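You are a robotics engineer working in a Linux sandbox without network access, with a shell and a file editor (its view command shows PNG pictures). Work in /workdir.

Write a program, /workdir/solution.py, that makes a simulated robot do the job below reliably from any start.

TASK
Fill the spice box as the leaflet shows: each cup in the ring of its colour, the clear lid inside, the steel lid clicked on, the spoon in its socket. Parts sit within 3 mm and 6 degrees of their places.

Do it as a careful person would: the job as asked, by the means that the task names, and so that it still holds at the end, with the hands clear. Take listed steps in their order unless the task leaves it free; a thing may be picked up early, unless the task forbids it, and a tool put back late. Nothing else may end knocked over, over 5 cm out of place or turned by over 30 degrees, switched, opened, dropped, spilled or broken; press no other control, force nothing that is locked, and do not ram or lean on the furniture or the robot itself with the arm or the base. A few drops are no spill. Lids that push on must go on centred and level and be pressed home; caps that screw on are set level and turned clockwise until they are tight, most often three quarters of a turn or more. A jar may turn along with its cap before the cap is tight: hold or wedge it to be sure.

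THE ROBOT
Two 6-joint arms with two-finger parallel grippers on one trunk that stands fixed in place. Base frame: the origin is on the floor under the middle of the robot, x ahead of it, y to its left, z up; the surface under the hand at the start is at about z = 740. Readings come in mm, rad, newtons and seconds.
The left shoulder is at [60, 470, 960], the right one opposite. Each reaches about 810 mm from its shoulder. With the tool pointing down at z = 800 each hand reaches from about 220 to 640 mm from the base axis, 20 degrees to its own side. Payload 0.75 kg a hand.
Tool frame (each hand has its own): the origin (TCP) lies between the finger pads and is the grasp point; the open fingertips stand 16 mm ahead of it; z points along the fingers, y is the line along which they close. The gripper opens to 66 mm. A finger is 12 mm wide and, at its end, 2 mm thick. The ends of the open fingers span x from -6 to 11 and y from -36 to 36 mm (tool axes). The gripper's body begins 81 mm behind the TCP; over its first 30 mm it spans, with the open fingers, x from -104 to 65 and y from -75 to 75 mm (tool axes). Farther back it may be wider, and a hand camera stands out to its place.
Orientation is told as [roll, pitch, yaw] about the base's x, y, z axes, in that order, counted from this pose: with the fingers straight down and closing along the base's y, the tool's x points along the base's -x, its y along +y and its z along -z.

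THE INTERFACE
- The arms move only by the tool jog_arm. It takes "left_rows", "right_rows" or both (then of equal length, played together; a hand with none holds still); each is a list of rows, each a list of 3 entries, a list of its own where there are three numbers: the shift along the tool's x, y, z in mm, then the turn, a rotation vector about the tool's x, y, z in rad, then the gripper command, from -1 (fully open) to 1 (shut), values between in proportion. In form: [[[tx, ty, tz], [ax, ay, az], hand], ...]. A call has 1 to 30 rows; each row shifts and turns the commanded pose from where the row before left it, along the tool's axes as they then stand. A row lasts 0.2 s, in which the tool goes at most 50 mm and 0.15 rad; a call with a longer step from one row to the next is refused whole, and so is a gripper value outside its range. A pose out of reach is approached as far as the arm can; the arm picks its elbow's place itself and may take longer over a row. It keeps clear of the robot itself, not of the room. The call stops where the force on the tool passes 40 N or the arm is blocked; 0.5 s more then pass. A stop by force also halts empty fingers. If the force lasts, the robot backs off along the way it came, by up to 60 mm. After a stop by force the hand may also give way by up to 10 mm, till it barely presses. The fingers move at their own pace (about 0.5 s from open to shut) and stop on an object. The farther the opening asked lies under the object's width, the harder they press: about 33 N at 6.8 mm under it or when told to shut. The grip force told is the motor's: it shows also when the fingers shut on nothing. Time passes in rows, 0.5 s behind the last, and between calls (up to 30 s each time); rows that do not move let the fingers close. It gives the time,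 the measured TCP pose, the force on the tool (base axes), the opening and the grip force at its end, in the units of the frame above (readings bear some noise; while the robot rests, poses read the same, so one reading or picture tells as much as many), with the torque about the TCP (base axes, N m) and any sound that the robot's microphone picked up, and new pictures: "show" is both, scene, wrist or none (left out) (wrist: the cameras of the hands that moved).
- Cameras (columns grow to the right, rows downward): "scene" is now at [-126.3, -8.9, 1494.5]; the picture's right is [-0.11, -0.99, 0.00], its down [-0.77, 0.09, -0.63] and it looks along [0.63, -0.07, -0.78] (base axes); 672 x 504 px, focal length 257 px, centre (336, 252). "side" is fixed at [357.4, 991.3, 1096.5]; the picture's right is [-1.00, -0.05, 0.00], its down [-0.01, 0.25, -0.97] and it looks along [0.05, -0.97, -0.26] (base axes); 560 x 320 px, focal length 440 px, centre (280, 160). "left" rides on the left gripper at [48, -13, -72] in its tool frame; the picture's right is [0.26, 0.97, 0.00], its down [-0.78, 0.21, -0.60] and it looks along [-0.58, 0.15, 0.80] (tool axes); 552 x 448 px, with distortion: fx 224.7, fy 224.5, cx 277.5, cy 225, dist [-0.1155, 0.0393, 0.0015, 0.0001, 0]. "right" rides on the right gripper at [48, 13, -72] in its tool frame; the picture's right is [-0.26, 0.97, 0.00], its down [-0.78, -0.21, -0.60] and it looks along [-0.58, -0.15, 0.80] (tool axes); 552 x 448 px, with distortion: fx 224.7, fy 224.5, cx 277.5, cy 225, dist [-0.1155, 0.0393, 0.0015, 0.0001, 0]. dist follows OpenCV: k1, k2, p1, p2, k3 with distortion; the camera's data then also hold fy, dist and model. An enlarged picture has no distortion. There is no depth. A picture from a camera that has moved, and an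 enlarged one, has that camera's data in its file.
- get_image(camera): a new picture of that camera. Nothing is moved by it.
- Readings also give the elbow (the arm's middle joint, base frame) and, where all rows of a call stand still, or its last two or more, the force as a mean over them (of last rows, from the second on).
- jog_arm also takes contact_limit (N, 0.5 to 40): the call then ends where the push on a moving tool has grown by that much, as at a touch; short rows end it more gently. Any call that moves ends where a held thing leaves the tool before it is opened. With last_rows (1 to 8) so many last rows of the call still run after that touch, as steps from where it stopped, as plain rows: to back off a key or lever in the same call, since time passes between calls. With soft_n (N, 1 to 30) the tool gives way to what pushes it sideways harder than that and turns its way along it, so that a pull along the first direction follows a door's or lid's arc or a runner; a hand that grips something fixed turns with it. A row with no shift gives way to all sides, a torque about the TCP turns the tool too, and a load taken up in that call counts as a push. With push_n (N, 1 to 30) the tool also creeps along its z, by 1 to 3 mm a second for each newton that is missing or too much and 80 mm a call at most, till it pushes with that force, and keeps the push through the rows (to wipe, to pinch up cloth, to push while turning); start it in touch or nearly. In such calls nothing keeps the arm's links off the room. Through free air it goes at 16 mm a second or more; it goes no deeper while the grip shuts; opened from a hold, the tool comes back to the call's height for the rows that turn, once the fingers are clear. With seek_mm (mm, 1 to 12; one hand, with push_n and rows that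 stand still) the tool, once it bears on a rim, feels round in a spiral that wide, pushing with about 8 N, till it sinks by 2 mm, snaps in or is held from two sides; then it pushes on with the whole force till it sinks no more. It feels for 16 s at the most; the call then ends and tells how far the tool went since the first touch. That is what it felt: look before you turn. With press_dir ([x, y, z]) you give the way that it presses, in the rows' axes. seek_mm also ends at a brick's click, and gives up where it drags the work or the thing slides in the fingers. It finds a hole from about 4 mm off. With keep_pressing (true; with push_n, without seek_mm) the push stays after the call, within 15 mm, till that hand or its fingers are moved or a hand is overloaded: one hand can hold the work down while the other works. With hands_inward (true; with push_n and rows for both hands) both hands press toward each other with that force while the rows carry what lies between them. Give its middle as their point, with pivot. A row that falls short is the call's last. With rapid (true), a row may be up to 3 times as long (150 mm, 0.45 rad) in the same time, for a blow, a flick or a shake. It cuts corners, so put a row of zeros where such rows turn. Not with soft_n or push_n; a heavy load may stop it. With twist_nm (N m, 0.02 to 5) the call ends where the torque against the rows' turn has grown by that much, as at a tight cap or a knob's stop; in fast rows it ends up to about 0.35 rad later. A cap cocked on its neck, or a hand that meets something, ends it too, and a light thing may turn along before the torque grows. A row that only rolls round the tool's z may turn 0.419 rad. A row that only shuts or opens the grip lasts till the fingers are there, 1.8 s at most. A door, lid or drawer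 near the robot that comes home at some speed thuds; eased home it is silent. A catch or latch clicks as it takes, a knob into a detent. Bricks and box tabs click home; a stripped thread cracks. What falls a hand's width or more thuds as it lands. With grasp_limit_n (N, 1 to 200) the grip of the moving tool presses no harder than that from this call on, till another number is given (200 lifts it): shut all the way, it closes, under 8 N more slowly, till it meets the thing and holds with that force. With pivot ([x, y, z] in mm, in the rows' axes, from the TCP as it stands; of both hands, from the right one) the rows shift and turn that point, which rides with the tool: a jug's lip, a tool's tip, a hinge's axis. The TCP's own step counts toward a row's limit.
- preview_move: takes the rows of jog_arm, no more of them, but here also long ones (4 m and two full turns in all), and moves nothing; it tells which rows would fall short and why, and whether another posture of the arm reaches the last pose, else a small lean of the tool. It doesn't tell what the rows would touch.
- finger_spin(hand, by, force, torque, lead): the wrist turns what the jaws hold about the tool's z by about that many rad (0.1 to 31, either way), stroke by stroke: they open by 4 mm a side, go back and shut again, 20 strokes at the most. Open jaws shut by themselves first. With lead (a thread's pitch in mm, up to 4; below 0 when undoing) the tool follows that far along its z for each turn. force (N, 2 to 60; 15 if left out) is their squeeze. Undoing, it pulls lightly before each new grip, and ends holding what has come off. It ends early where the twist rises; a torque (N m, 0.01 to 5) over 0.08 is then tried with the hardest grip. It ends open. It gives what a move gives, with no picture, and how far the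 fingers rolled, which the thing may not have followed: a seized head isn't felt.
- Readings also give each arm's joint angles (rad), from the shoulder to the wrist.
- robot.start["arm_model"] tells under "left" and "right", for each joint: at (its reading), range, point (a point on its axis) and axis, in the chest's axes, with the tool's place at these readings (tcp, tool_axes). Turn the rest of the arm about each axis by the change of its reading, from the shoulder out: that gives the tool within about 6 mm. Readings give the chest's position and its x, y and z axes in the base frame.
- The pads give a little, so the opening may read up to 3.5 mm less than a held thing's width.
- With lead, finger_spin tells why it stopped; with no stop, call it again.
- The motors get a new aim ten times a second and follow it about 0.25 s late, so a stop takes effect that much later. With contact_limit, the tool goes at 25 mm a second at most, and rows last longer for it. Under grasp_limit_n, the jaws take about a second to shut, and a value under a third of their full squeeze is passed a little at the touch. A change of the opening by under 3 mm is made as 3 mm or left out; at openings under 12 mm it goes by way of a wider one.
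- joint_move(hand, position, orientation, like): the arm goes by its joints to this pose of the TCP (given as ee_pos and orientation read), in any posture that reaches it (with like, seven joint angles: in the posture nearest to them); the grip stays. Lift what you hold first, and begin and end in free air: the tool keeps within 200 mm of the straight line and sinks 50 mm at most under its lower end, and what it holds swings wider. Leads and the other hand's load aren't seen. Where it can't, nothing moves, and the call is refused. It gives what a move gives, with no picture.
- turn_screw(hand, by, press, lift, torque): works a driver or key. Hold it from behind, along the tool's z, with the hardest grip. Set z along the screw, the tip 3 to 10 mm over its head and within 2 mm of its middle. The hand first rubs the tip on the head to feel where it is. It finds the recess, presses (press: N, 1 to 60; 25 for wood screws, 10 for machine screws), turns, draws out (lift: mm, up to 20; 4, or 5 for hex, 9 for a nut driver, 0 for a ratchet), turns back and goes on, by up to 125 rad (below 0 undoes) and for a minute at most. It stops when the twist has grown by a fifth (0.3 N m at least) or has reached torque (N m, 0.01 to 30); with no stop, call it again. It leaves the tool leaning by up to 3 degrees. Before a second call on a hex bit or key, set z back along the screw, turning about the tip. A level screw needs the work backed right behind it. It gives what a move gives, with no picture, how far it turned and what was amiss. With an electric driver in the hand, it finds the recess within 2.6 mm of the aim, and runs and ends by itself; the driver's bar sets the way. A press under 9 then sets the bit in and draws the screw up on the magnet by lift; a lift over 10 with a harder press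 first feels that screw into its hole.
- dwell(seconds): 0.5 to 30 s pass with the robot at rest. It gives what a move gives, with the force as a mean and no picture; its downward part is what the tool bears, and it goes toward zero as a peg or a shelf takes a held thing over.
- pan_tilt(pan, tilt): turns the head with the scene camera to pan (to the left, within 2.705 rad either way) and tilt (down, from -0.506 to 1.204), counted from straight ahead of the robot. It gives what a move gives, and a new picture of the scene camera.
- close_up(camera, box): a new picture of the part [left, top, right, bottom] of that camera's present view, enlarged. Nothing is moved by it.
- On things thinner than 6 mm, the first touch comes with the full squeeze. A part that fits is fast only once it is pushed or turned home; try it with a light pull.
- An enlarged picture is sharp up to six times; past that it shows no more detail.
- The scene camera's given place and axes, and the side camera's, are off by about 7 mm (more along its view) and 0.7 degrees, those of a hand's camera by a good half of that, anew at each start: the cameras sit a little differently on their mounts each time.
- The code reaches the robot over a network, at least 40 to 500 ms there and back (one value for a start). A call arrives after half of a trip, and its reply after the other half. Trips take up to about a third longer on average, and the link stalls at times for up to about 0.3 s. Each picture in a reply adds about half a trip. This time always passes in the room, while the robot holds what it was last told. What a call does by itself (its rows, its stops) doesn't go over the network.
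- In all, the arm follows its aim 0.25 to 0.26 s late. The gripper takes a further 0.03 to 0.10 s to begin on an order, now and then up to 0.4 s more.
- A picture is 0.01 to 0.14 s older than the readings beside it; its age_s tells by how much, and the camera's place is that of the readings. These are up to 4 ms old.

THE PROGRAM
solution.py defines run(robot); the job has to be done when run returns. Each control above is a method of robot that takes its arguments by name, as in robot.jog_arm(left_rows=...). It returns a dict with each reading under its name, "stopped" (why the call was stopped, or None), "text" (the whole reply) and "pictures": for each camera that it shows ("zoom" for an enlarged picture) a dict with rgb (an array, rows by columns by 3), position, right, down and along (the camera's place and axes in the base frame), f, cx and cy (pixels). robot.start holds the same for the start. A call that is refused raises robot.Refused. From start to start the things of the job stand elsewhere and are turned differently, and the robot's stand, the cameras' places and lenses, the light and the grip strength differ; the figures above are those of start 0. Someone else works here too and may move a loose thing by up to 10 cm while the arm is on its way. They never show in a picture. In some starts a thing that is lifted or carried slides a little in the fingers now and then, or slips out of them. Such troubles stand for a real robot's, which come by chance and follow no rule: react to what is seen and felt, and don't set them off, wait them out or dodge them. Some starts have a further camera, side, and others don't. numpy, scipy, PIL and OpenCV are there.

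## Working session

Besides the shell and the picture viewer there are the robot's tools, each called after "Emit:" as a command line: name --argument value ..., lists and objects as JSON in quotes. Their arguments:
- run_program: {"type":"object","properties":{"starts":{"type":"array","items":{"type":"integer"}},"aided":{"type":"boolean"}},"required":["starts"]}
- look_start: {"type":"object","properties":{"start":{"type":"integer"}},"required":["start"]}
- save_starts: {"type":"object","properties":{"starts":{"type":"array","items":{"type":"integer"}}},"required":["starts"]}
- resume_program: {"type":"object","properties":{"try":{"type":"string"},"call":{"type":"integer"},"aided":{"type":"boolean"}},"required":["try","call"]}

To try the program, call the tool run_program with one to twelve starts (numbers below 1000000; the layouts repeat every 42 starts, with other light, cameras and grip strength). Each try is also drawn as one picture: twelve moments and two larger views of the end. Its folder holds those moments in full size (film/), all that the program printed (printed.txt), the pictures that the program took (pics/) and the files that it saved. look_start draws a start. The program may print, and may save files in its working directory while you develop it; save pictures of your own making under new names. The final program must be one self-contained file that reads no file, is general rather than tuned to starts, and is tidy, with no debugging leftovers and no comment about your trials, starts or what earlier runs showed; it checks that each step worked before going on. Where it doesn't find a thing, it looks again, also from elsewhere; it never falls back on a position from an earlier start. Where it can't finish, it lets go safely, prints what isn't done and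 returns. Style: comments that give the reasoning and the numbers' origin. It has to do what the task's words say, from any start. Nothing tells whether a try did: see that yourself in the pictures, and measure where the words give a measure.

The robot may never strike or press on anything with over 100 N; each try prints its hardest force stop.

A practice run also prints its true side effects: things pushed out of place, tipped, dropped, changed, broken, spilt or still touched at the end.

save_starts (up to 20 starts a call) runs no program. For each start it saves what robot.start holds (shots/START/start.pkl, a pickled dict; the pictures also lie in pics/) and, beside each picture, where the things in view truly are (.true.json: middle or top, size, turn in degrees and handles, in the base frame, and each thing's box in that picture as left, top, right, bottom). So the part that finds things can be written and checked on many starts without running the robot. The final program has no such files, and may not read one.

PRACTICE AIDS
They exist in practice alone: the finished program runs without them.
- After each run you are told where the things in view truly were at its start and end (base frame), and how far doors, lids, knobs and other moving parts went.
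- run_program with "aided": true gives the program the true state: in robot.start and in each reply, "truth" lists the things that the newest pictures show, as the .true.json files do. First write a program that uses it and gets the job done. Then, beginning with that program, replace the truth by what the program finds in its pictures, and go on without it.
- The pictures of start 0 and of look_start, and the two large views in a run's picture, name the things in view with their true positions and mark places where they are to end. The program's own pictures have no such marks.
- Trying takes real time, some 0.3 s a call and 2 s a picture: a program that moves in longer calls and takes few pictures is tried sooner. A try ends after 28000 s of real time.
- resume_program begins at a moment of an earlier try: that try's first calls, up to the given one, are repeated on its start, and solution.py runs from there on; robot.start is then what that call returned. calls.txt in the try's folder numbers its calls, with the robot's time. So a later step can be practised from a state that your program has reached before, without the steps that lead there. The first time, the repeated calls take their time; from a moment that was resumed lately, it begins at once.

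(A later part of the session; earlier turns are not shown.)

Emit:
run_program --starts '[39,123,165,47,49,72,64,59,50,138,120,124]' --aided true

```text
start 39: the program ran to its end; ended at 704 s after 412 calls; force stops 0; side effects: none; picture: runs/035_start39/film.png
truly, at the start (base frame, mm): spice box middle [545.0, 127.0, 768.0], turned -89.0 degrees; cup holder middle [609.0, -256.0, 759.0], turned -127.0 degrees; salt cup middle [449.0, -131.0, 770.0], turned -88.0 degrees; turmeric cup middle [421.0, -313.0, 770.0], turned 78.0 degrees; mustard seed cup middle [507.0, -57.0, 770.0], turned -166.0 degrees; fennel cup middle [442.0, -208.0, 770.0], turned -88.0 degrees; chilli powder cup middle [603.0, -74.0, 770.0], turned -109.0 degrees; cumin cup middle [336.0, -141.0, 770.0], turned 97.0 degrees; rock salt cup middle [441.0, -56.0, 770.0], turned -88.0 degrees; clear inner lid middle [428.0, 350.0, 759.0], turned -92.0 degrees; spice spoon middle [361.0, -54.0, 791.0], turned -88.0 degrees; spice box lid middle [580.0, 472.0, 774.0], turned -92.0 degrees; spice board middle [500.0, -174.0, 755.0], turned -88.0 degrees; lid board middle [508.0, 414.0, 744.0], turned -92.0 degrees
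truly, at the end (base frame, mm): spice box middle [513.0, 121.0, 768.0], turned -83.0 degrees; cup holder middle [511.0, 135.0, 755.0], turned -83.0 degrees; salt cup middle [512.0, 134.0, 766.0], turned -81.0 degrees; turmeric cup middle [518.0, 81.0, 766.0], turned 145.0 degrees; mustard seed cup middle [563.0, 113.0, 766.0], turned -129.0 degrees; fennel cup middle [557.0, 168.0, 766.0], turned -97.0 degrees; chilli powder cup middle [504.0, 191.0, 766.0], turned 4.0 degrees; cumin cup middle [459.0, 157.0, 766.0], turned 0.0 degrees; rock salt cup middle [468.0, 101.0, 766.0], turned -140.0 degrees; clear inner lid middle [512.0, 135.0, 798.0], turned -129.0 degrees; spice spoon middle [524.0, 28.0, 792.0], turned -84.0 degrees; spice box lid middle [512.0, 134.0, 813.0], turned -144.0 degrees; lid board middle [508.0, 414.0, 744.0], turned -92.0 degrees; yellow t-shirt middle [683.0, -491.0, 772.0], its own corners (two of the hem, then the upper outer ends) [[604.0, -495.0, 741.0], [676.0, -487.0, 741.0], [732.0, -589.0, 741.0], [628.0, -414.0, 741.0]], the middle of its top edge [767.0, -514.0, 745.0], 21% lying open
[701] The spice box is filled and closed, and the spoon is in its socket.
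[701] END hold1y0 salt1 fenn1 must1 chil2 turm3 rock2 cumi1 clea1 stee1 spoo1y-1

start 123: the program ran to its end; ended at 647 s after 426 calls; force stops 0; side effects: none; picture: runs/035_start123/film.png
truly, at the start (base frame, mm): spice box middle [545.0, 127.0, 768.0], turned -89.0 degrees; cup holder middle [609.0, -256.0, 759.0], turned -127.0 degrees; salt cup middle [449.0, -131.0, 770.0], turned -88.0 degrees; turmeric cup middle [421.0, -313.0, 770.0], turned 78.0 degrees; mustard seed cup middle [507.0, -57.0, 770.0], turned -166.0 degrees; fennel cup middle [442.0, -208.0, 770.0], turned -88.0 degrees; chilli powder cup middle [603.0, -74.0, 770.0], turned -109.0 degrees; cumin cup middle [336.0, -141.0, 770.0], turned 97.0 degrees; rock salt cup middle [441.0, -56.0, 770.0], turned -88.0 degrees; clear inner lid middle [428.0, 350.0, 759.0], turned -92.0 degrees; spice spoon middle [361.0, -54.0, 791.0], turned -88.0 degrees; spice box lid middle [580.0, 472.0, 774.0], turned -92.0 degrees; spice board middle [500.0, -174.0, 755.0], turned -88.0 degrees; lid board middle [508.0, 414.0, 744.0], turned -92.0 degrees
truly, at the end (base frame, mm): spice box middle [516.0, 111.0, 768.0], turned -90.0 degrees; cup holder middle [515.0, 124.0, 755.0], turned -90.0 degrees; salt cup middle [517.0, 124.0, 766.0], turned 168.0 degrees; turmeric cup middle [515.0, 67.0, 766.0], turned 137.0 degrees; mustard seed cup middle [565.0, 95.0, 766.0], turned -135.0 degrees; fennel cup middle [565.0, 151.0, 766.0], turned -74.0 degrees; chilli powder cup middle [516.0, 181.0, 766.0], turned 12.0 degrees; cumin cup middle [467.0, 153.0, 766.0], turned -7.0 degrees; rock salt cup middle [468.0, 96.0, 766.0], turned -147.0 degrees; clear inner lid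 middle [516.0, 125.0, 798.0], turned -121.0 degrees; spice spoon middle [516.0, 19.0, 792.0], turned -90.0 degrees; spice box lid middle [516.0, 124.0, 813.0], turned -152.0 degrees; lid board middle [508.0, 414.0, 744.0], turned -92.0 degrees; yellow t-shirt middle [683.0, -491.0, 772.0], its own corners (two of the hem, then the upper outer ends) [[604.0, -495.0, 741.0], [676.0, -487.0, 741.0], [732.0, -589.0, 741.0], [628.0, -414.0, 741.0]], the middle of its top edge [767.0, -514.0, 745.0], 21% lying open
[153] Trouble: the right hand does not see the salt where it should be.
[645] The spice box is filled and closed, and the spoon is in its socket.
[645] END hold1y0 salt1 fenn1 must1 chil1 turm1 rock1 cumi1 clea1 stee0 spoo1y0t2

start 165: the program ran to its end; ended at 826 s after 464 calls; force stops 0; side effects: none; picture: runs/035_start165/film.png
truly, at the start (base frame, mm): spice box middle [545.0, 127.0, 768.0], turned -89.0 degrees; cup holder middle [609.0, -256.0, 759.0], turned -127.0 degrees; salt cup middle [449.0, -131.0, 770.0], turned -88.0 degrees; turmeric cup middle [421.0, -313.0, 770.0], turned 78.0 degrees; mustard seed cup middle [507.0, -57.0, 770.0], turned -166.0 degrees; fennel cup middle [442.0, -208.0, 770.0], turned -88.0 degrees; chilli powder cup middle [603.0, -74.0, 770.0], turned -109.0 degrees; cumin cup middle [336.0, -141.0, 770.0], turned 97.0 degrees; rock salt cup middle [441.0, -56.0, 770.0], turned -88.0 degrees; clear inner lid middle [428.0, 350.0, 759.0], turned -92.0 degrees; spice spoon middle [361.0, -54.0, 791.0], turned -88.0 degrees; spice box lid middle [580.0, 472.0, 774.0], turned -92.0 degrees; spice board middle [500.0, -174.0, 755.0], turned -88.0 degrees; lid board middle [508.0, 414.0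, 744.0], turned -92.0 degrees
truly, at the end (base frame, mm): spice box middle [519.0, 114.0, 768.0], turned -90.0 degrees; cup holder middle [519.0, 128.0, 755.0], turned -90.0 degrees; salt cup middle [519.0, 127.0, 766.0], turned -74.0 degrees; turmeric cup middle [518.0, 71.0, 766.0], turned 138.0 degrees; mustard seed cup middle [567.0, 100.0, 766.0], turned -120.0 degrees; fennel cup middle [566.0, 155.0, 766.0], turned -69.0 degrees; chilli powder cup middle [518.0, 183.0, 766.0], turned 12.0 degrees; cumin cup middle [470.0, 156.0, 766.0], turned -1.0 degrees; rock salt cup middle [471.0, 100.0, 766.0], turned -146.0 degrees; clear inner lid middle [520.0, 126.0, 798.0], turned -121.0 degrees; spice spoon middle [518.0, 22.0, 792.0], turned -89.0 degrees; spice box lid middle [519.0, 127.0, 813.0], turned -136.0 degrees; lid board middle [508.0, 414.0, 744.0], turned -92.0 degrees; yellow t-shirt middle [683.0, -491.0, 772.0], its own corners (two of the hem, then the upper outer ends) [[604.0, -495.0, 741.0], [676.0, -487.0, 741.0], [732.0, -589.0, 741.0], [628.0, -414.0, 741.0]], the middle of its top edge [767.0, -514.0, 745.0], 21% lying open
[60] Trouble: the left hand does not see the box where it should be.
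[751] Trouble: as the spoon sits in the fingers, it cannot be put down there.
[822] The spice box is filled and closed, and the spoon is in its socket.
[822] END hold1y0 salt0 fenn2 must1 chil1 turm1 rock1 cumi1 clea1 stee0 spoo2y1t4

start 47: the program ran to its end; ended at 659 s after 413 calls; force stops 0; side effects: none; picture: runs/035_start47/film.png
truly, at the start (base frame, mm): spice box middle [473.0, 74.0, 768.0], turned -89.0 degrees; cup holder middle [575.0, -291.0, 756.0], turned 169.0 degrees; salt cup middle [400.0, -170.0, 770.0], turned -90.0 degrees; turmeric cup middle [293.0, -321.0, 770.0], turned -130.0 degrees; mustard seed cup middle [480.0, -95.0, 770.0], turned -90.0 degrees; fennel cup middle [423.0, -318.0, 770.0], turned 78.0 degrees; chilli powder cup middle [599.0, -74.0, 770.0], turned 115.0 degrees; cumin cup middle [322.0, -154.0, 770.0], turned -15.0 degrees; rock salt cup middle [298.0, 33.0, 761.0], turned 85.0 degrees; clear inner lid middle [354.0, 285.0, 759.0], turned -91.0 degrees; spice spoon middle [314.0, -90.0, 791.0], turned -90.0 degrees; spice box lid middle [505.0, 408.0, 774.0], turned -91.0 degrees; spice board middle [450.0, -215.0, 755.0], turned -90.0 degrees; lid board middle [433.0, 349.0, 744.0], turned -91.0 degrees
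truly, at the end (base frame, mm): spice box middle [445.0, 74.0, 768.0], turned -85.0 degrees; cup holder middle [443.0, 87.0, 755.0], turned -86.0 degrees; salt cup middle [444.0, 87.0, 766.0], turned -40.0 degrees; turmeric cup middle [448.0, 31.0, 766.0], turned -61.0 degrees; mustard seed cup middle [493.0, 61.0, 766.0], turned -145.0 degrees; fennel cup middle [489.0, 117.0, 766.0], turned 141.0 degrees; chilli powder cup middle [439.0, 142.0, 766.0], turned 144.0 degrees; cumin cup middle [392.0, 111.0, 766.0], turned -10.0 degrees; rock salt cup middle [397.0, 55.0, 766.0], turned 170.0 degrees; clear inner lid middle [444.0, 86.0, 798.0], turned -118.0 degrees; spice spoon middle [454.0, -19.0, 792.0], turned -86.0 degrees; spice box lid middle [443.0, 87.0, 813.0], turned -146.0 degrees; lid board middle [433.0, 349.0, 744.0], turned -91.0 degrees; yellow t-shirt middle [633.0, -541.0, 772.0], its own corners (two of the hem, then the upper outer ends) [[554.0, -545.0, 741.0], [626.0, -537.0, 741.0], [682.0, -639.0, 741.0], [578.0, -464.0, 741.0]], the middle of its top edge [717.0, -564.0, 745.0], 21% lying open; spice board middle [450.0, -216.0, 755.0], turned -90.0 degrees; blue napkin middle [642.0, 668.0, 765.0], its own corners [[600.0, 676.0, 741.0], [638.0, 778.0, 741.0], [592.0, 687.0, 789.0], [707.0, 544.0, 743.0]], 21% lying open
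[152] Trouble: stopped in row 4 (right hand): the held thing left the tool.
[657] The spice box is filled and closed, and the spoon is in its socket.
[657] END hold1y-1 salt0 fenn2 must3 chil1 turm1 rock1 cumi1 clea1 stee1 spoo1y-1

start 49: the program ran to its end; ended at 655 s after 357 calls; force stops 0; side effects: none; picture: runs/035_start49/film.png
truly, at the start (base frame, mm): spice box middle [490.0, 68.0, 768.0], turned -90.0 degrees; cup holder middle [564.0, -302.0, 756.0], turned -176.0 degrees; salt cup middle [400.0, -170.0, 770.0], turned -90.0 degrees; turmeric cup middle [422.0, -363.0, 770.0], turned 165.0 degrees; mustard seed cup middle [476.0, -76.0, 770.0], turned 134.0 degrees; fennel cup middle [425.0, -254.0, 770.0], turned -95.0 degrees; chilli powder cup middle [578.0, -106.0, 770.0], turned 116.0 degrees; cumin cup middle [270.0, -155.0, 766.0], turned -90.0 degrees; rock salt cup middle [284.0, -17.0, 761.0], turned 105.0 degrees; clear inner lid middle [356.0, 286.0, 759.0], turned -87.0 degrees; spice spoon middle [315.0, -90.0, 791.0], turned -90.0 degrees; spice box lid middle [497.0, 420.0, 774.0], turned -87.0 degrees; spice board middle [450.0, -215.0, 755.0], turned -90.0 degrees; lid board middle [430.0, 356.0, 744.0], turned -87.0 degrees
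truly, at the end (base frame, mm): spice box middle [480.0, 65.0, 768.0], turned -88.0 degrees; cup holder middle [479.0, 78.0, 755.0], turned -88.0 degrees; salt cup middle [479.0, 77.0, 766.0], turned -43.0 degrees; turmeric cup middle [481.0, 21.0, 766.0], turned -120.0 degrees; mustard seed cup middle [529.0, 51.0, 766.0], turned 61.0 degrees; fennel cup middle [526.0, 106.0, 766.0], turned -123.0 degrees; chilli powder cup middle [478.0, 134.0, 766.0], turned 148.0 degrees; cumin cup middle [430.0, 105.0, 766.0], turned -173.0 degrees; rock salt cup middle [431.0, 49.0, 766.0], turned -178.0 degrees; clear inner lid middle [480.0, 77.0, 798.0], turned -101.0 degrees; spice spoon middle [481.0, -28.0, 792.0], turned -88.0 degrees; spice box lid middle [479.0, 78.0, 813.0], turned -130.0 degrees; lid board middle [430.0, 356.0, 744.0], turned -87.0 degrees; yellow t-shirt middle [633.0, -540.0, 772.0], its own corners (two of the hem, then the upper outer ends) [[554.0, -545.0, 741.0], [626.0, -537.0, 741.0], [682.0, -639.0, 741.0], [578.0, -463.0, 741.0]], the middle of its top edge [717.0, -563.0, 745.0], 21% lying open; blue napkin middle [641.0, 668.0, 765.0], its own corners [[600.0, 676.0, 741.0], [638.0, 778.0, 741.0], [592.0, 687.0, 789.0], [707.0, 544.0, 743.0]], 21% lying open; spice board middle [449.0, -215.0, 755.0], turned -90.0 degrees
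[652] The spice box is filled and closed, and the spoon is in its socket.
[652] END hold1y0 salt1 fenn2 must1 chil0 turm1 rock1 cumi1 clea1 stee1 spoo2y0t2

start 72: the program ran to its end; ended at 689 s after 386 calls; force stops 0; side effects: none; picture: runs/035_start72/film.png
truly, at the start (base frame, mm): spice box middle [490.0, 68.0, 768.0], turned -90.0 degrees; cup holder middle [527.0, -281.0, 759.0], turned -90.0 degrees; salt cup middle [378.0, -209.0, 770.0], turned 167.0 degrees; turmeric cup middle [310.0, -302.0, 770.0], turned 59.0 degrees; mustard seed cup middle [518.0, -121.0, 770.0], turned 142.0 degrees; fennel cup middle [382.0, -306.0, 770.0], turned 36.0 degrees; chilli powder cup middle [606.0, -146.0, 770.0], turned 43.0 degrees; cumin cup middle [271.0, -193.0, 766.0], turned 152.0 degrees; rock salt cup middle [315.0, 8.0, 761.0], turned 155.0 degrees; clear inner lid middle [366.0, 286.0, 759.0], turned -93.0 degrees; spice spoon middle [315.0, -90.0, 791.0], turned -90.0 degrees; spice box lid middle [521.0, 404.0, 774.0], turned -93.0 degrees; spice board middle [450.0, -215.0, 755.0], turned -90.0 degrees; lid board middle [448.0, 348.0, 744.0], turned -93.0 degrees
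truly, at the end (base frame, mm): spice box middle [477.0, 67.0, 768.0], turned -89.0 degrees; cup holder middle [477.0, 80.0, 755.0], turned -89.0 degrees; salt cup middle [477.0, 80.0, 766.0], turned -161.0 degrees; turmeric cup middle [477.0, 24.0, 766.0], turned 118.0 degrees; mustard seed cup middle [526.0, 52.0, 766.0], turned 157.0 degrees; fennel cup middle [524.0, 109.0, 766.0], turned 97.0 degrees; chilli powder cup middle [477.0, 136.0, 766.0], turned 87.0 degrees; cumin cup middle [428.0, 107.0, 766.0], turned 84.0 degrees; rock salt cup middle [428.0, 53.0, 766.0], turned -129.0 degrees; clear inner lid middle [477.0, 80.0, 798.0], turned -107.0 degrees; spice spoon middle [478.0, -25.0, 792.0], turned -89.0 degrees; spice box lid middle [477.0, 80.0, 813.0], turned -138.0 degrees; lid board middle [448.0, 348.0, 744.0], turned -93.0 degrees; yellow t-shirt middle [633.0, -541.0, 772.0], its own corners (two of the hem, then the upper outer ends) [[554.0, -545.0, 741.0], [626.0, -537.0, 741.0], [682.0, -639.0, 741.0], [578.0, -464.0, 741.0]], the middle of its top edge [717.0, -564.0, 745.0], 21% lying open; spice board middle [450.0, -216.0, 755.0], turned -90.0 degrees; blue napkin middle [642.0, 668.0, 765.0], its own corners [[600.0, 676.0, 741.0], [638.0, 778.0, 741.0], [592.0, 687.0, 789.0], [707.0, 544.0, 743.0]], 21% lying open
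[685] The spice box is filled and closed, and the spoon is in its socket.
[685] END hold1y0 salt0 fenn1 must1 chil1 turm1 rock2 cumi0 clea0 stee0 spoo2y0

start 64: the program ran to its end; ended at 731 s after 410 calls; force stops 0; side effects: none; picture: runs/035_start64/film.png
truly, at the start (base frame, mm): spice box middle [490.0, 68.0, 768.0], turned -90.0 degrees; cup holder middle [571.0, -276.0, 759.0], turned 94.0 degrees; salt cup middle [396.0, -171.0, 770.0], turned -89.0 degrees; turmeric cup middle [349.0, -368.0, 770.0], turned -139.0 degrees; mustard seed cup middle [444.0, -89.0, 770.0], turned -78.0 degrees; fennel cup middle [388.0, -248.0, 770.0], turned -89.0 degrees; chilli powder cup middle [585.0, -110.0, 770.0], turned 43.0 degrees; cumin cup middle [315.0, -174.0, 770.0], turned 57.0 degrees; rock salt cup middle [311.0, 3.0, 761.0], turned -113.0 degrees; clear inner lid middle [360.0, 278.0, 759.0], turned -88.0 degrees; spice spoon middle [309.0, -93.0, 791.0], turned -89.0 degrees; spice box lid middle [504.0, 409.0, 774.0], turned -88.0 degrees; spice board middle [447.0, -215.0, 755.0], turned -89.0 degrees; lid board middle [436.0, 347.0, 744.0], turned -88.0 degrees
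truly, at the end (base frame, mm): spice box middle [457.0, 58.0, 768.0], turned -91.0 degrees; cup holder middle [457.0, 71.0, 755.0], turned -91.0 degrees; salt cup middle [457.0, 72.0, 766.0], turned -75.0 degrees; turmeric cup middle [457.0, 16.0, 766.0], turned -73.0 degrees; mustard seed cup middle [506.0, 42.0, 766.0], turned -122.0 degrees; fennel cup middle [506.0, 99.0, 766.0], turned -150.0 degrees; chilli powder cup middle [459.0, 128.0, 766.0], turned 73.0 degrees; cumin cup middle [409.0, 100.0, 766.0], turned 27.0 degrees; rock salt cup middle [408.0, 44.0, 766.0], turned -35.0 degrees; clear inner lid middle [457.0, 70.0, 798.0], turned -73.0 degrees; spice spoon middle [454.0, -35.0, 792.0], turned -92.0 degrees; spice box lid middle [458.0, 71.0, 813.0], turned -147.0 degrees; lid board middle [436.0, 347.0, 744.0], turned -88.0 degrees; yellow t-shirt middle [633.0, -541.0, 772.0], its own corners (two of the hem, then the upper outer ends) [[554.0, -545.0, 741.0], [626.0, -537.0, 741.0], [682.0, -639.0, 741.0], [578.0, -464.0, 741.0]], the middle of its top edge [717.0, -564.0, 745.0], 21% lying open; blue napkin middle [642.0, 668.0, 765.0], its own corners [[600.0, 676.0, 741.0], [638.0, 778.0, 741.0], [592.0, 687.0, 789.0], [707.0, 544.0, 743.0]], 21% lying open; spice board middle [447.0, -215.0, 755.0], turned -89.0 degrees
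[547] Trouble: stopped in row 4 (left hand): the held thing left the tool.
[727] The spice box is filled and closed, and the spoon is in its socket.
[727] END hold1y0 salt1 fenn1 must1 chil1 turm1 rock0 cumi0 clea1 stee1 spoo2y-1t4

start 59: the program ran to its end; ended at 617 s after 364 calls; force stops 0; side effects: none; picture: runs/035_start59/film.png
truly, at the start (base frame, mm): spice box middle [475.0, 72.0, 768.0], turned -86.0 degrees; cup holder middle [556.0, -310.0, 759.0], turned 108.0 degrees; salt cup middle [398.0, -176.0, 770.0], turned -89.0 degrees; turmeric cup middle [395.0, -366.0, 770.0], turned 63.0 degrees; mustard seed cup middle [322.0, -6.0, 761.0], turned -91.0 degrees; fennel cup middle [398.0, -236.0, 770.0], turned -172.0 degrees; chilli powder cup middle [559.0, -138.0, 770.0], turned -104.0 degrees; cumin cup middle [331.0, -187.0, 770.0], turned 44.0 degrees; rock salt cup middle [463.0, -100.0, 770.0], turned 177.0 degrees; clear inner lid middle [354.0, 310.0, 759.0], turned -94.0 degrees; spice spoon middle [311.0, -97.0, 791.0], turned -89.0 degrees; spice box lid middle [511.0, 425.0, 774.0], turned -94.0 degrees; spice board middle [449.0, -220.0, 755.0], turned -89.0 degrees; lid board middle [437.0, 370.0, 744.0], turned -94.0 degrees
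truly, at the end (base frame, mm): spice box middle [446.0, 60.0, 768.0], turned -82.0 degrees; cup holder middle [444.0, 73.0, 755.0], turned -81.0 degrees; salt cup middle [445.0, 73.0, 766.0], turned -140.0 degrees; turmeric cup middle [453.0, 17.0, 766.0], turned 146.0 degrees; mustard seed cup middle [497.0, 53.0, 766.0], turned -97.0 degrees; fennel cup middle [489.0, 107.0, 766.0], turned 168.0 degrees; chilli powder cup middle [437.0, 128.0, 766.0], turned -80.0 degrees; cumin cup middle [393.0, 93.0, 766.0], turned 23.0 degrees; rock salt cup middle [401.0, 38.0, 766.0], turned 170.0 degrees; clear inner lid middle [445.0, 73.0, 798.0], turned -116.0 degrees; spice spoon middle [457.0, -31.0, 792.0], turned -83.0 degrees; spice box lid middle [444.0, 73.0, 813.0], turned -131.0 degrees; lid board middle [437.0, 370.0, 744.0], turned -94.0 degrees; yellow t-shirt middle [633.0, -541.0, 772.0], its own corners (two of the hem, then the upper outer ends) [[554.0, -545.0, 741.0], [626.0, -537.0, 741.0], [682.0, -639.0, 741.0], [578.0, -464.0, 741.0]], the middle of its top edge [717.0, -564.0, 745.0], 21% lying open; spice board middle [449.0, -220.0, 755.0], turned -89.0 degrees; blue napkin middle [642.0, 668.0, 765.0], its own corners [[600.0, 676.0, 741.0], [638.0, 778.0, 741.0], [592.0, 687.0, 789.0], [707.0, 544.0, 743.0]], 21% lying open
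[199] Trouble: the right hand does not see the salt where it should be.
[614] The spice box is filled and closed, and the spoon is in its socket.
[614] END hold1y1 salt1 fenn1 must1 chil1 turm1 rock1 cumi1 clea1 stee0 spoo3y-1t3

start 50: the program ran to its end; ended at 567 s after 396 calls; force stops 0; side effects: none; picture: runs/035_start50/film.png
truly, at the start (base frame, mm): spice box middle [490.0, 18.0, 768.0], turned -90.0 degrees; cup holder middle [581.0, -369.0, 755.0], turned -159.0 degrees; salt cup middle [448.0, -218.0, 770.0], turned -161.0 degrees; turmeric cup middle [420.0, -405.0, 770.0], turned 105.0 degrees; mustard seed cup middle [469.0, -126.0, 770.0], turned -47.0 degrees; fennel cup middle [384.0, -343.0, 770.0], turned -94.0 degrees; chilli powder cup middle [600.0, -126.0, 770.0], turned 143.0 degrees; cumin cup middle [324.0, -201.0, 770.0], turned -75.0 degrees; rock salt cup middle [315.0, -27.0, 761.0], turned -118.0 degrees; clear inner lid middle [386.0, 233.0, 759.0], turned -84.0 degrees; spice spoon middle [315.0, -140.0, 791.0], turned -90.0 degrees; spice box lid middle [520.0, 374.0, 774.0], turned -84.0 degrees; spice board middle [450.0, -265.0, 755.0], turned -90.0 degrees; lid board middle [456.0, 306.0, 744.0], turned -84.0 degrees
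truly, at the end (base frame, mm): spice box middle [450.0, 11.0, 768.0], turned -93.0 degrees; cup holder middle [451.0, 24.0, 755.0], turned -93.0 degrees; salt cup middle [451.0, 24.0, 766.0], turned -131.0 degrees; turmeric cup middle [448.0, -31.0, 766.0], turned -168.0 degrees; mustard seed cup middle [497.0, -7.0, 766.0], turned -171.0 degrees; fennel cup middle [501.0, 49.0, 766.0], turned -23.0 degrees; chilli powder cup middle [454.0, 80.0, 766.0], turned 170.0 degrees; cumin cup middle [404.0, 54.0, 766.0], turned -78.0 degrees; rock salt cup middle [400.0, -1.0, 766.0], turned -106.0 degrees; clear inner lid middle [450.0, 25.0, 798.0], turned -120.0 degrees; spice spoon middle [444.0, -81.0, 792.0], turned -96.0 degrees; spice box lid middle [451.0, 24.0, 813.0], turned -118.0 degrees; lid board middle [456.0, 306.0, 744.0], turned -84.0 degrees; spice board middle [450.0, -265.0, 755.0], turned -90.0 degrees; yellow t-shirt middle [633.0, -591.0, 772.0], its own corners (two of the hem, then the upper outer ends) [[554.0, -595.0, 741.0], [626.0, -587.0, 741.0], [682.0, -689.0, 741.0], [578.0, -514.0, 741.0]], the middle of its top edge [717.0, -614.0, 745.0], 21% lying open; blue napkin middle [642.0, 618.0, 765.0], its own corners [[600.0, 626.0, 741.0], [638.0, 728.0, 741.0], [592.0, 637.0, 789.0], [707.0, 494.0, 743.0]], 21% lying open
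[518] Trouble: the spoon does not sit in its place.
[565] The spice box is filled and closed, and the spoon is in its socket.
[565] END hold1y0 salt0 fenn1 must1 chil0 turm1 rock1 cumi1 clea1 stee0 spoo2y-3t2

start 138: the program ran to its end; ended at 742 s after 474 calls; force stops 0; side effects: none; picture: runs/035_start138/film.png
truly, at the start (base frame, mm): spice box middle [540.0, 18.0, 768.0], turned -90.0 degrees; cup holder middle [587.0, -365.0, 759.0], turned -176.0 degrees; salt cup middle [450.0, -220.0, 770.0], turned -90.0 degrees; turmeric cup middle [391.0, -386.0, 770.0], turned 153.0 degrees; mustard seed cup middle [530.0, -145.0, 770.0], turned -90.0 degrees; fennel cup middle [440.0, -297.0, 770.0], turned -90.0 degrees; chilli powder cup middle [649.0, -183.0, 770.0], turned -21.0 degrees; cumin cup middle [368.0, -63.0, 761.0], turned 17.0 degrees; rock salt cup middle [453.0, -137.0, 770.0], turned -52.0 degrees; clear inner lid middle [426.0, 233.0, 759.0], turned -91.0 degrees; spice spoon middle [365.0, -140.0, 791.0], turned -90.0 degrees; spice box lid middle [577.0, 355.0, 774.0], turned -91.0 degrees; spice board middle [500.0, -265.0, 755.0], turned -90.0 degrees; lid board middle [506.0, 297.0, 744.0], turned -91.0 degrees
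truly, at the end (base frame, mm): spice box middle [507.0, 16.0, 768.0], turned -89.0 degrees; cup holder middle [507.0, 29.0, 755.0], turned -89.0 degrees; salt cup middle [508.0, 29.0, 766.0], turned -58.0 degrees; turmeric cup middle [509.0, -27.0, 766.0], turned -132.0 degrees; mustard seed cup middle [556.0, 1.0, 766.0], turned -104.0 degrees; fennel cup middle [555.0, 58.0, 766.0], turned -105.0 degrees; chilli powder cup middle [507.0, 86.0, 766.0], turned 9.0 degrees; cumin cup middle [458.0, 57.0, 766.0], turned 63.0 degrees; rock salt cup middle [460.0, 0.0, 766.0], turned -156.0 degrees; clear inner lid middle [506.0, 30.0, 798.0], turned -106.0 degrees; spice spoon middle [508.0, -79.0, 792.0], turned -89.0 degrees; spice box lid middle [507.0, 29.0, 813.0], turned -135.0 degrees; lid board middle [506.0, 297.0, 744.0], turned -91.0 degrees; spice board middle [500.0, -265.0, 755.0], turned -90.0 degrees; yellow t-shirt middle [683.0, -590.0, 772.0], its own corners (two of the hem, then the upper outer ends) [[604.0, -595.0, 741.0], [676.0, -587.0, 741.0], [732.0, -689.0, 741.0], [629.0, -513.0, 741.0]], the middle of its top edge [767.0, -613.0, 745.0], 21% lying open; blue napkin middle [691.0, 618.0, 765.0], its own corners [[650.0, 626.0, 741.0], [688.0, 728.0, 741.0], [642.0, 637.0, 789.0], [757.0, 494.0, 743.0]], 21% lying open
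[137] Trouble: the right hand does not see the box where it should be.
[267] Trouble: the hand does not get the salt over its place.
[740] The spice box is filled and closed, and the spoon is in its socket.
[740] END hold1y0 salt1 fenn0 must1 chil2 turm1 rock1 cumi1 clea1 stee0 spoo2y0t4

start 120: the program ran to its end; ended at 577 s after 400 calls; force stops 0; side effects: none; picture: runs/035_start120/film.png
truly, at the start (base frame, mm): spice box middle [540.0, 66.0, 768.0], turned -87.0 degrees; cup holder middle [593.0, -302.0, 759.0], turned -176.0 degrees; salt cup middle [450.0, -170.0, 770.0], turned -90.0 degrees; turmeric cup middle [427.0, -386.0, 766.0], turned 102.0 degrees; mustard seed cup middle [545.0, -128.0, 770.0], turned 166.0 degrees; fennel cup middle [459.0, -231.0, 770.0], turned 4.0 degrees; chilli powder cup middle [644.0, -140.0, 770.0], turned 157.0 degrees; cumin cup middle [430.0, -102.0, 770.0], turned 128.0 degrees; rock salt cup middle [345.0, 4.0, 761.0], turned -178.0 degrees; clear inner lid middle [423.0, 292.0, 759.0], turned -84.0 degrees; spice spoon middle [365.0, -90.0, 791.0], turned -90.0 degrees; spice box lid middle [557.0, 433.0, 774.0], turned -84.0 degrees; spice board middle [500.0, -215.0, 755.0], turned -90.0 degrees; lid board middle [494.0, 366.0, 744.0], turned -84.0 degrees
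truly, at the end (base frame, mm): spice box middle [512.0, 74.0, 768.0], turned -86.0 degrees; cup holder middle [512.0, 88.0, 755.0], turned -87.0 degrees; salt cup middle [512.0, 87.0, 766.0], turned -119.0 degrees; turmeric cup middle [515.0, 31.0, 766.0], turned -110.0 degrees; mustard seed cup middle [561.0, 63.0, 766.0], turned 125.0 degrees; fennel cup middle [559.0, 118.0, 766.0], turned -53.0 degrees; chilli powder cup middle [508.0, 143.0, 766.0], turned -170.0 degrees; cumin cup middle [461.0, 113.0, 766.0], turned 116.0 degrees; rock salt cup middle [465.0, 56.0, 766.0], turned 155.0 degrees; clear inner lid middle [512.0, 87.0, 798.0], turned -111.0 degrees; spice spoon middle [517.0, -19.0, 792.0], turned -87.0 degrees; spice box lid middle [511.0, 87.0, 813.0], turned -128.0 degrees; lid board middle [494.0, 366.0, 744.0], turned -84.0 degrees; yellow t-shirt middle [683.0, -541.0, 772.0], its own corners (two of the hem, then the upper outer ends) [[604.0, -545.0, 741.0], [676.0, -537.0, 741.0], [732.0, -639.0, 741.0], [628.0, -464.0, 741.0]], the middle of its top edge [767.0, -564.0, 745.0], 21% lying open; spice board middle [500.0, -215.0, 755.0], turned -90.0 degrees
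[575] The spice box is filled and closed, and the spoon is in its socket.
[575] END hold1y-1 salt1 fenn2 must1 chil1 turm0 rock0 cumi2 clea1 stee0 spoo2y-1t3

start 124: the program ran to its end; ended at 665 s after 403 calls; force stops 0; side effects: none; picture: runs/035_start124/film.png
truly, at the start (base frame, mm): spice box middle [543.0, 37.0, 768.0], turned -92.0 degrees; cup holder middle [525.0, -371.0, 759.0], turned -76.0 degrees; salt cup middle [400.0, -220.0, 770.0], turned -90.0 degrees; turmeric cup middle [245.0, -344.0, 761.0], turned 92.0 degrees; mustard seed cup middle [310.0, -33.0, 761.0], turned -159.0 degrees; fennel cup middle [390.0, -297.0, 770.0], turned -90.0 degrees; chilli powder cup middle [564.0, -223.0, 770.0], turned -127.0 degrees; cumin cup middle [471.0, -194.0, 770.0], turned 135.0 degrees; rock salt cup middle [395.0, -145.0, 770.0], turned -90.0 degrees; clear inner lid middle [387.0, 247.0, 759.0], turned -88.0 degrees; spice spoon middle [315.0, -140.0, 791.0], turned -90.0 degrees; spice box lid middle [531.0, 378.0, 774.0], turned -88.0 degrees; spice board middle [450.0, -265.0, 755.0], turned -90.0 degrees; lid board middle [463.0, 316.0, 744.0], turned -88.0 degrees
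truly, at the end (base frame, mm): spice box middle [521.0, 32.0, 768.0], turned -94.0 degrees; cup holder middle [520.0, 45.0, 755.0], turned -94.0 degrees; salt cup middle [521.0, 45.0, 766.0], turned -94.0 degrees; turmeric cup middle [517.0, -11.0, 766.0], turned -107.0 degrees; mustard seed cup middle [566.0, 14.0, 766.0], turned 152.0 degrees; fennel cup middle [571.0, 70.0, 766.0], turned -34.0 degrees; chilli powder cup middle [523.0, 99.0, 766.0], turned -130.0 degrees; cumin cup middle [473.0, 76.0, 766.0], turned 131.0 degrees; rock salt cup middle [470.0, 20.0, 766.0], turned -154.0 degrees; clear inner lid middle [521.0, 44.0, 798.0], turned -91.0 degrees; spice spoon middle [514.0, -60.0, 792.0], turned -94.0 degrees; spice box lid middle [521.0, 45.0, 813.0], turned -122.0 degrees; lid board middle [463.0, 316.0, 744.0], turned -88.0 degrees; spice board middle [450.0, -265.0, 755.0], turned -90.0 degrees; yellow t-shirt middle [633.0, -590.0, 772.0], its own corners (two of the hem, then the upper outer ends) [[554.0, -595.0, 741.0], [626.0, -587.0, 741.0], [682.0, -689.0, 741.0], [579.0, -513.0, 741.0]], the middle of its top edge [717.0, -613.0, 745.0], 21% lying open; blue napkin middle [641.0, 618.0, 765.0], its own corners [[600.0, 626.0, 741.0], [638.0, 728.0, 741.0], [592.0, 637.0, 789.0], [707.0, 494.0, 743.0]], 21% lying open
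[663] The spice box is filled and closed, and the spoon is in its socket.
[663] END hold2y0 salt1 fenn1 must2 chil3 turm1 rock2 cumi2 clea1 stee1 spoo1y0
```

```bash
cd /workdir; for s in 165 138; do echo == $s; grep -o "^\[[0-9]*\] survey.* box:\[[^ ]*[^:]*\]y[-0-9]*T\[[^]]*\]" runs/035_start$s/log.txt | sed 's/survey.* box/box/'; done; grep -n -B14 -A3 "does not get the salt" runs/035_start138/log.txt | cut -c1-200; grep -n -B8 -A12 "as the spoon sits" runs/035_start165/log.txt | cut -c1-200;  grep -n -B8 -A3 "spoon does not sit" runs/035_start50/log.txt | cut -c1-200
```

```text
== 165
[66] box:[454 107 740]y3T[456  95 768]
[104] box:[390  98 740]y1T[391  83 768]
[732] box:[519 134 740]y1T[519 114 768]
== 138
[127] box:[411  19 739]y-2T[408   6 768]
[145] box:[475  36 740]y-2T[473  23 768]
[180] box:[419  14 740]y2T[417   2 768]
[701] box:[505  29 740]y1T[507  16 768]
84-[224] mouth [0 0 0] [-0.   0.4  3.8  0.1  0.5  3.4]
85-[226] down 0.00 [ 0.2  0.2  1.4  0.2 -0.   1.4] [4.2, 4.8, 9.7]
86-[228] v41 r holder  True 0.74/0.74  663 [ 1.   0.8  1.7  0.1  0.3 -0.3] T[418  15 755]e[0 1 0]y-0@2
87-[228] seated holder [0.5 0.4 0.4] [ 0.   0.3 -0.3]
88-[237] survey holder:[418  16 745]y2T[418  15 755]e[0 1 0]y-0@2
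89-[237] plan salt 8.19 right 14.00
90-[237] > pick salt call 125
91-[244] v45 r salt  True 0.79/0.79  113 [ 0.3  1.1 -0.5  0.2 -0.3  0.1] T[ 450 -220  770]e[-3 -2  1]
92-[246] v46 r salt  True 0.92/0.92  244 [-0.1  0.4 -0.9 -0.  -0.1  0.1] T[ 450 -220  770]e[-3 -2  0]
93-[255] v47 r salt HELD True 0.88/0.88  268 [-0.6 -0.3 -0.2  0.1  0.4  0. ] T[ 452 -220  800]e[-3 -2 -1]
94-[255] > insert right call 137
95-[259] v48 r salt HELD True 0.92/0.92  269 [-0.  0. -0.  0.  0. -0.] T[416  13 832]e[ 1 -1  0]
96-[259] v49 r box  True 0.70/0.75  151 [ 0.5 -0.7 -0.2  0.   0.1  0.1] T[417   2 768]e[ 1 -1  0]y1@1
97-[259] v49 r holder  True 0.76/0.76  522 [ 0.4 -0.6  0.3  0.1 -0.1  0. ] T[418  15 755]e[ 0 -1  0]y-1@2
98:[267] Trouble: the hand does not get the salt over its place.
99-[267] > recover call 146
100-[269] > put_away right call 147
101-[269] > set_down right call 147
217-[732] plan spoon 12.28 left 25.00
218-[732] > pick spoon call 401
219-[740] v128 l spoon block  True 0.61/0.87 MOVED 64 [  1.6  -5.1 -11.5   0.8  -0.2   0.1] 
220-[740] v129 l spoon  True 0.72/0.82 MOVED 67 [ 3.  -2.2 -0.8 -6.4 -3.4  2.9] T[360 -54 791]e[ 5  2 -2]y4@2t7/0
221-[743] hollow 0.81 0.58
222-[743] v130 l spoon  True 0.67/0.81 MOVED 101 [-2.1  1.   1.5  6.8  4.5 -2.2] T[360 -54 791]e[ 7 -2 -1]y2@2
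223-[751] v132 l spoon HELD True 0.87  91 [-1.5 -1.5  0.4 -0.3  1.8  0.2] T[362 -55 822]e[ 6 -3 -1]y1@3
224-[751] > insert left call 413
225:[751] Trouble: as the spoon sits in the fingers, it cannot be put down there.
226-[751] > recover call 413
227-[754] > put_away left call 414
228-[754] > insert left call 414
229-[756] v134 l spoon HELD True 0.86  92 [-0.2  0.7  0.4 -0.3  0.4  0.1] T[358 -55 825]e[ 8 -2  0]y1@33
230-[756] v135 l spoon block  True 0.69/0.74  75 [ 3.2 -2.3 -7.9  0.4  0.4 -0.5] 
231-[766] mouth [0 0 0] [-1.4  1.4  2.1]
232-[768] down 0.00 [ 0.8 -0.9  1.4] [0.4, 0.0, 4.7]
233-[776] survey
234-[776] plan spoon 16.98 left 25.00
235-[776] > pick spoon call 432
236-[786] v140 l spoon block  True 0.71/0.75  60 [ 2.7 -1.9 -7.7  0.1  0.2 -0.3] 
237-[786] v141 l spoon  True 0.80/0.74  67 [-0.   0.9  0.4  2.1  0.8  0.4] T[361 -55 791]e[ 7 -1 -2]y0@33
201-[508] v114 r spoon HELD True 0.80  78 [ 0.5  0.3 -2.8 -0.5 -0.4  0.2] T[ 314 -140  822]e[ 2  2 -2]y0@0
202-[508] > insert right call 343
203-[511] v116 r spoon HELD True 0.78  84 [ 0.1 -0.5 -0.8  0.1 -0.5 -0.2] T[444 -80 855]e[2 2 0]y0@-4
204-[511] v117 r box  True 0.63/0.64  85 [-0.1  0.   1.4  0.   0.1  0.4] T[450  11 768]e[1 3 1]y0@-3
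205-[513] mouth [0 0 0] [0.6 0.4 4.9]
206-[515] down 0.00 [ 0.7 -0.4 -1.1] [1.1, 1.9, 8.7]
207-[518] v119 r spoon  True 0.71/0.78 MOVED 87 [ 0.5 -0.1 -0.1  1.4 -2.3 -4.1] T[444 -81 792]e[2 1 0]y-6@-3
208-[518] seated spoon [ 0.3  0.  -0. ] [ 0.8 -1.3 -6.5]
209:[518] Trouble: the spoon does not sit in its place.
210-[518] > recover call 353
211-[524] survey spoon:[447 -79 751]y-9T[444 -81 792]e[2 1 0]y-6@-3
212-[524] plan spoon 5.97 right 10.00
```

```bash
cd /workdir; for f in runs/0{16,19,2[0-9],3[0-9]}_*/printed.txt; do if grep -q "left the tool\|slipped out" $f; then d=$(dirname $f); what=""; [ -f $d/log.txt ] && what=$(grep -B12 "Trouble.*\(left the tool\|slipped out\)" $d/log.txt | grep -o "> pick [a-z ]* call\|STOP.*\]" | sed 's/stopped in.*now the//; s/ call//' | tr '\n' ' '); echo "$(basename $d) $(grep -c Trouble $f) $(grep -q 'Not in place' $f && echo FAIL || echo ok) $what"; fi; done; ls -d runs/0{16,19,2[0-9],3[0-9]}_* | wc -l; grep -l "Not in place" runs/0{16,19,2[0-9],3[0-9]}_*/printed.txt
```

```text
016_start47 1 ok > pick rock salt STOP left   [311.6 408.5 852.4] 
016_start53 1 ok > pick steel lid STOP left   [490.  301.1 884.6] 
019_start15 4 ok > pick rock salt STOP right  [ 445.3 -102.7  848.9] > pick clear lid STOP left   [394.  181.9 841.3] 
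021_start0 9 FAIL > pick spoon STOP right  [ 306.1 -150.   801.7] 
022_start11 2 ok > pick steel lid STOP left   [492.6 300.6 835.5] 
024_start142 5 ok > pick fennel STOP right  [ 484.9 -162.   855.3] > pick chilli STOP right  [534.4 -19.1 866.1] 
024_start144 1 ok > pick fennel STOP right stopped in row 10 (right hand): the held thing left the tool; the commanded pose is now th [ 446.9 -134.6  853.3] 
024_start145 1 ok > pick holder STOP right  [ 515.9 -417.8  863.1] 
026_start33 2 ok 
026_start38 1 ok 
026_start41 2 ok 
034_start78 1 ok > pick fennel STOP right  [ 455.2 -232.3  822. ] 
034_start81 6 ok > pick salt STOP right  [420.  -33.  850.2] > pick steel lid STOP left   [573.7 459.  886. ] 
035_start47 1 ok > pick holder STOP right  [ 547.5 -289.9  797.4] 
035_start64 1 ok > pick clear lid STOP left   [362.4 272.6 803. ] 
123
runs/021_start0/printed.txt
runs/021_start13/printed.txt
runs/021_start16/printed.txt
runs/021_start5/printed.txt
runs/021_start8/printed.txt
runs/022_start10/printed.txt
runs/022_start16/printed.txt
runs/022_start17/printed.txt
runs/022_start2/printed.txt
runs/022_start9/printed.txt
runs/023_start0/printed.txt
runs/023_start11/printed.txt
runs/023_start13/printed.txt
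runs/023_start14/printed.txt
runs/023_start3/printed.txt
runs/023_start5/printed.txt
runs/023_start8/printed.txt
runs/023_start9/printed.txt
runs/026_start36/printed.txt
runs/026_start39/printed.txt
runs/026_start40/printed.txt
runs/027_start39/printed.txt
runs/027_start40/printed.txt
runs/034_start39/printed.txt
```

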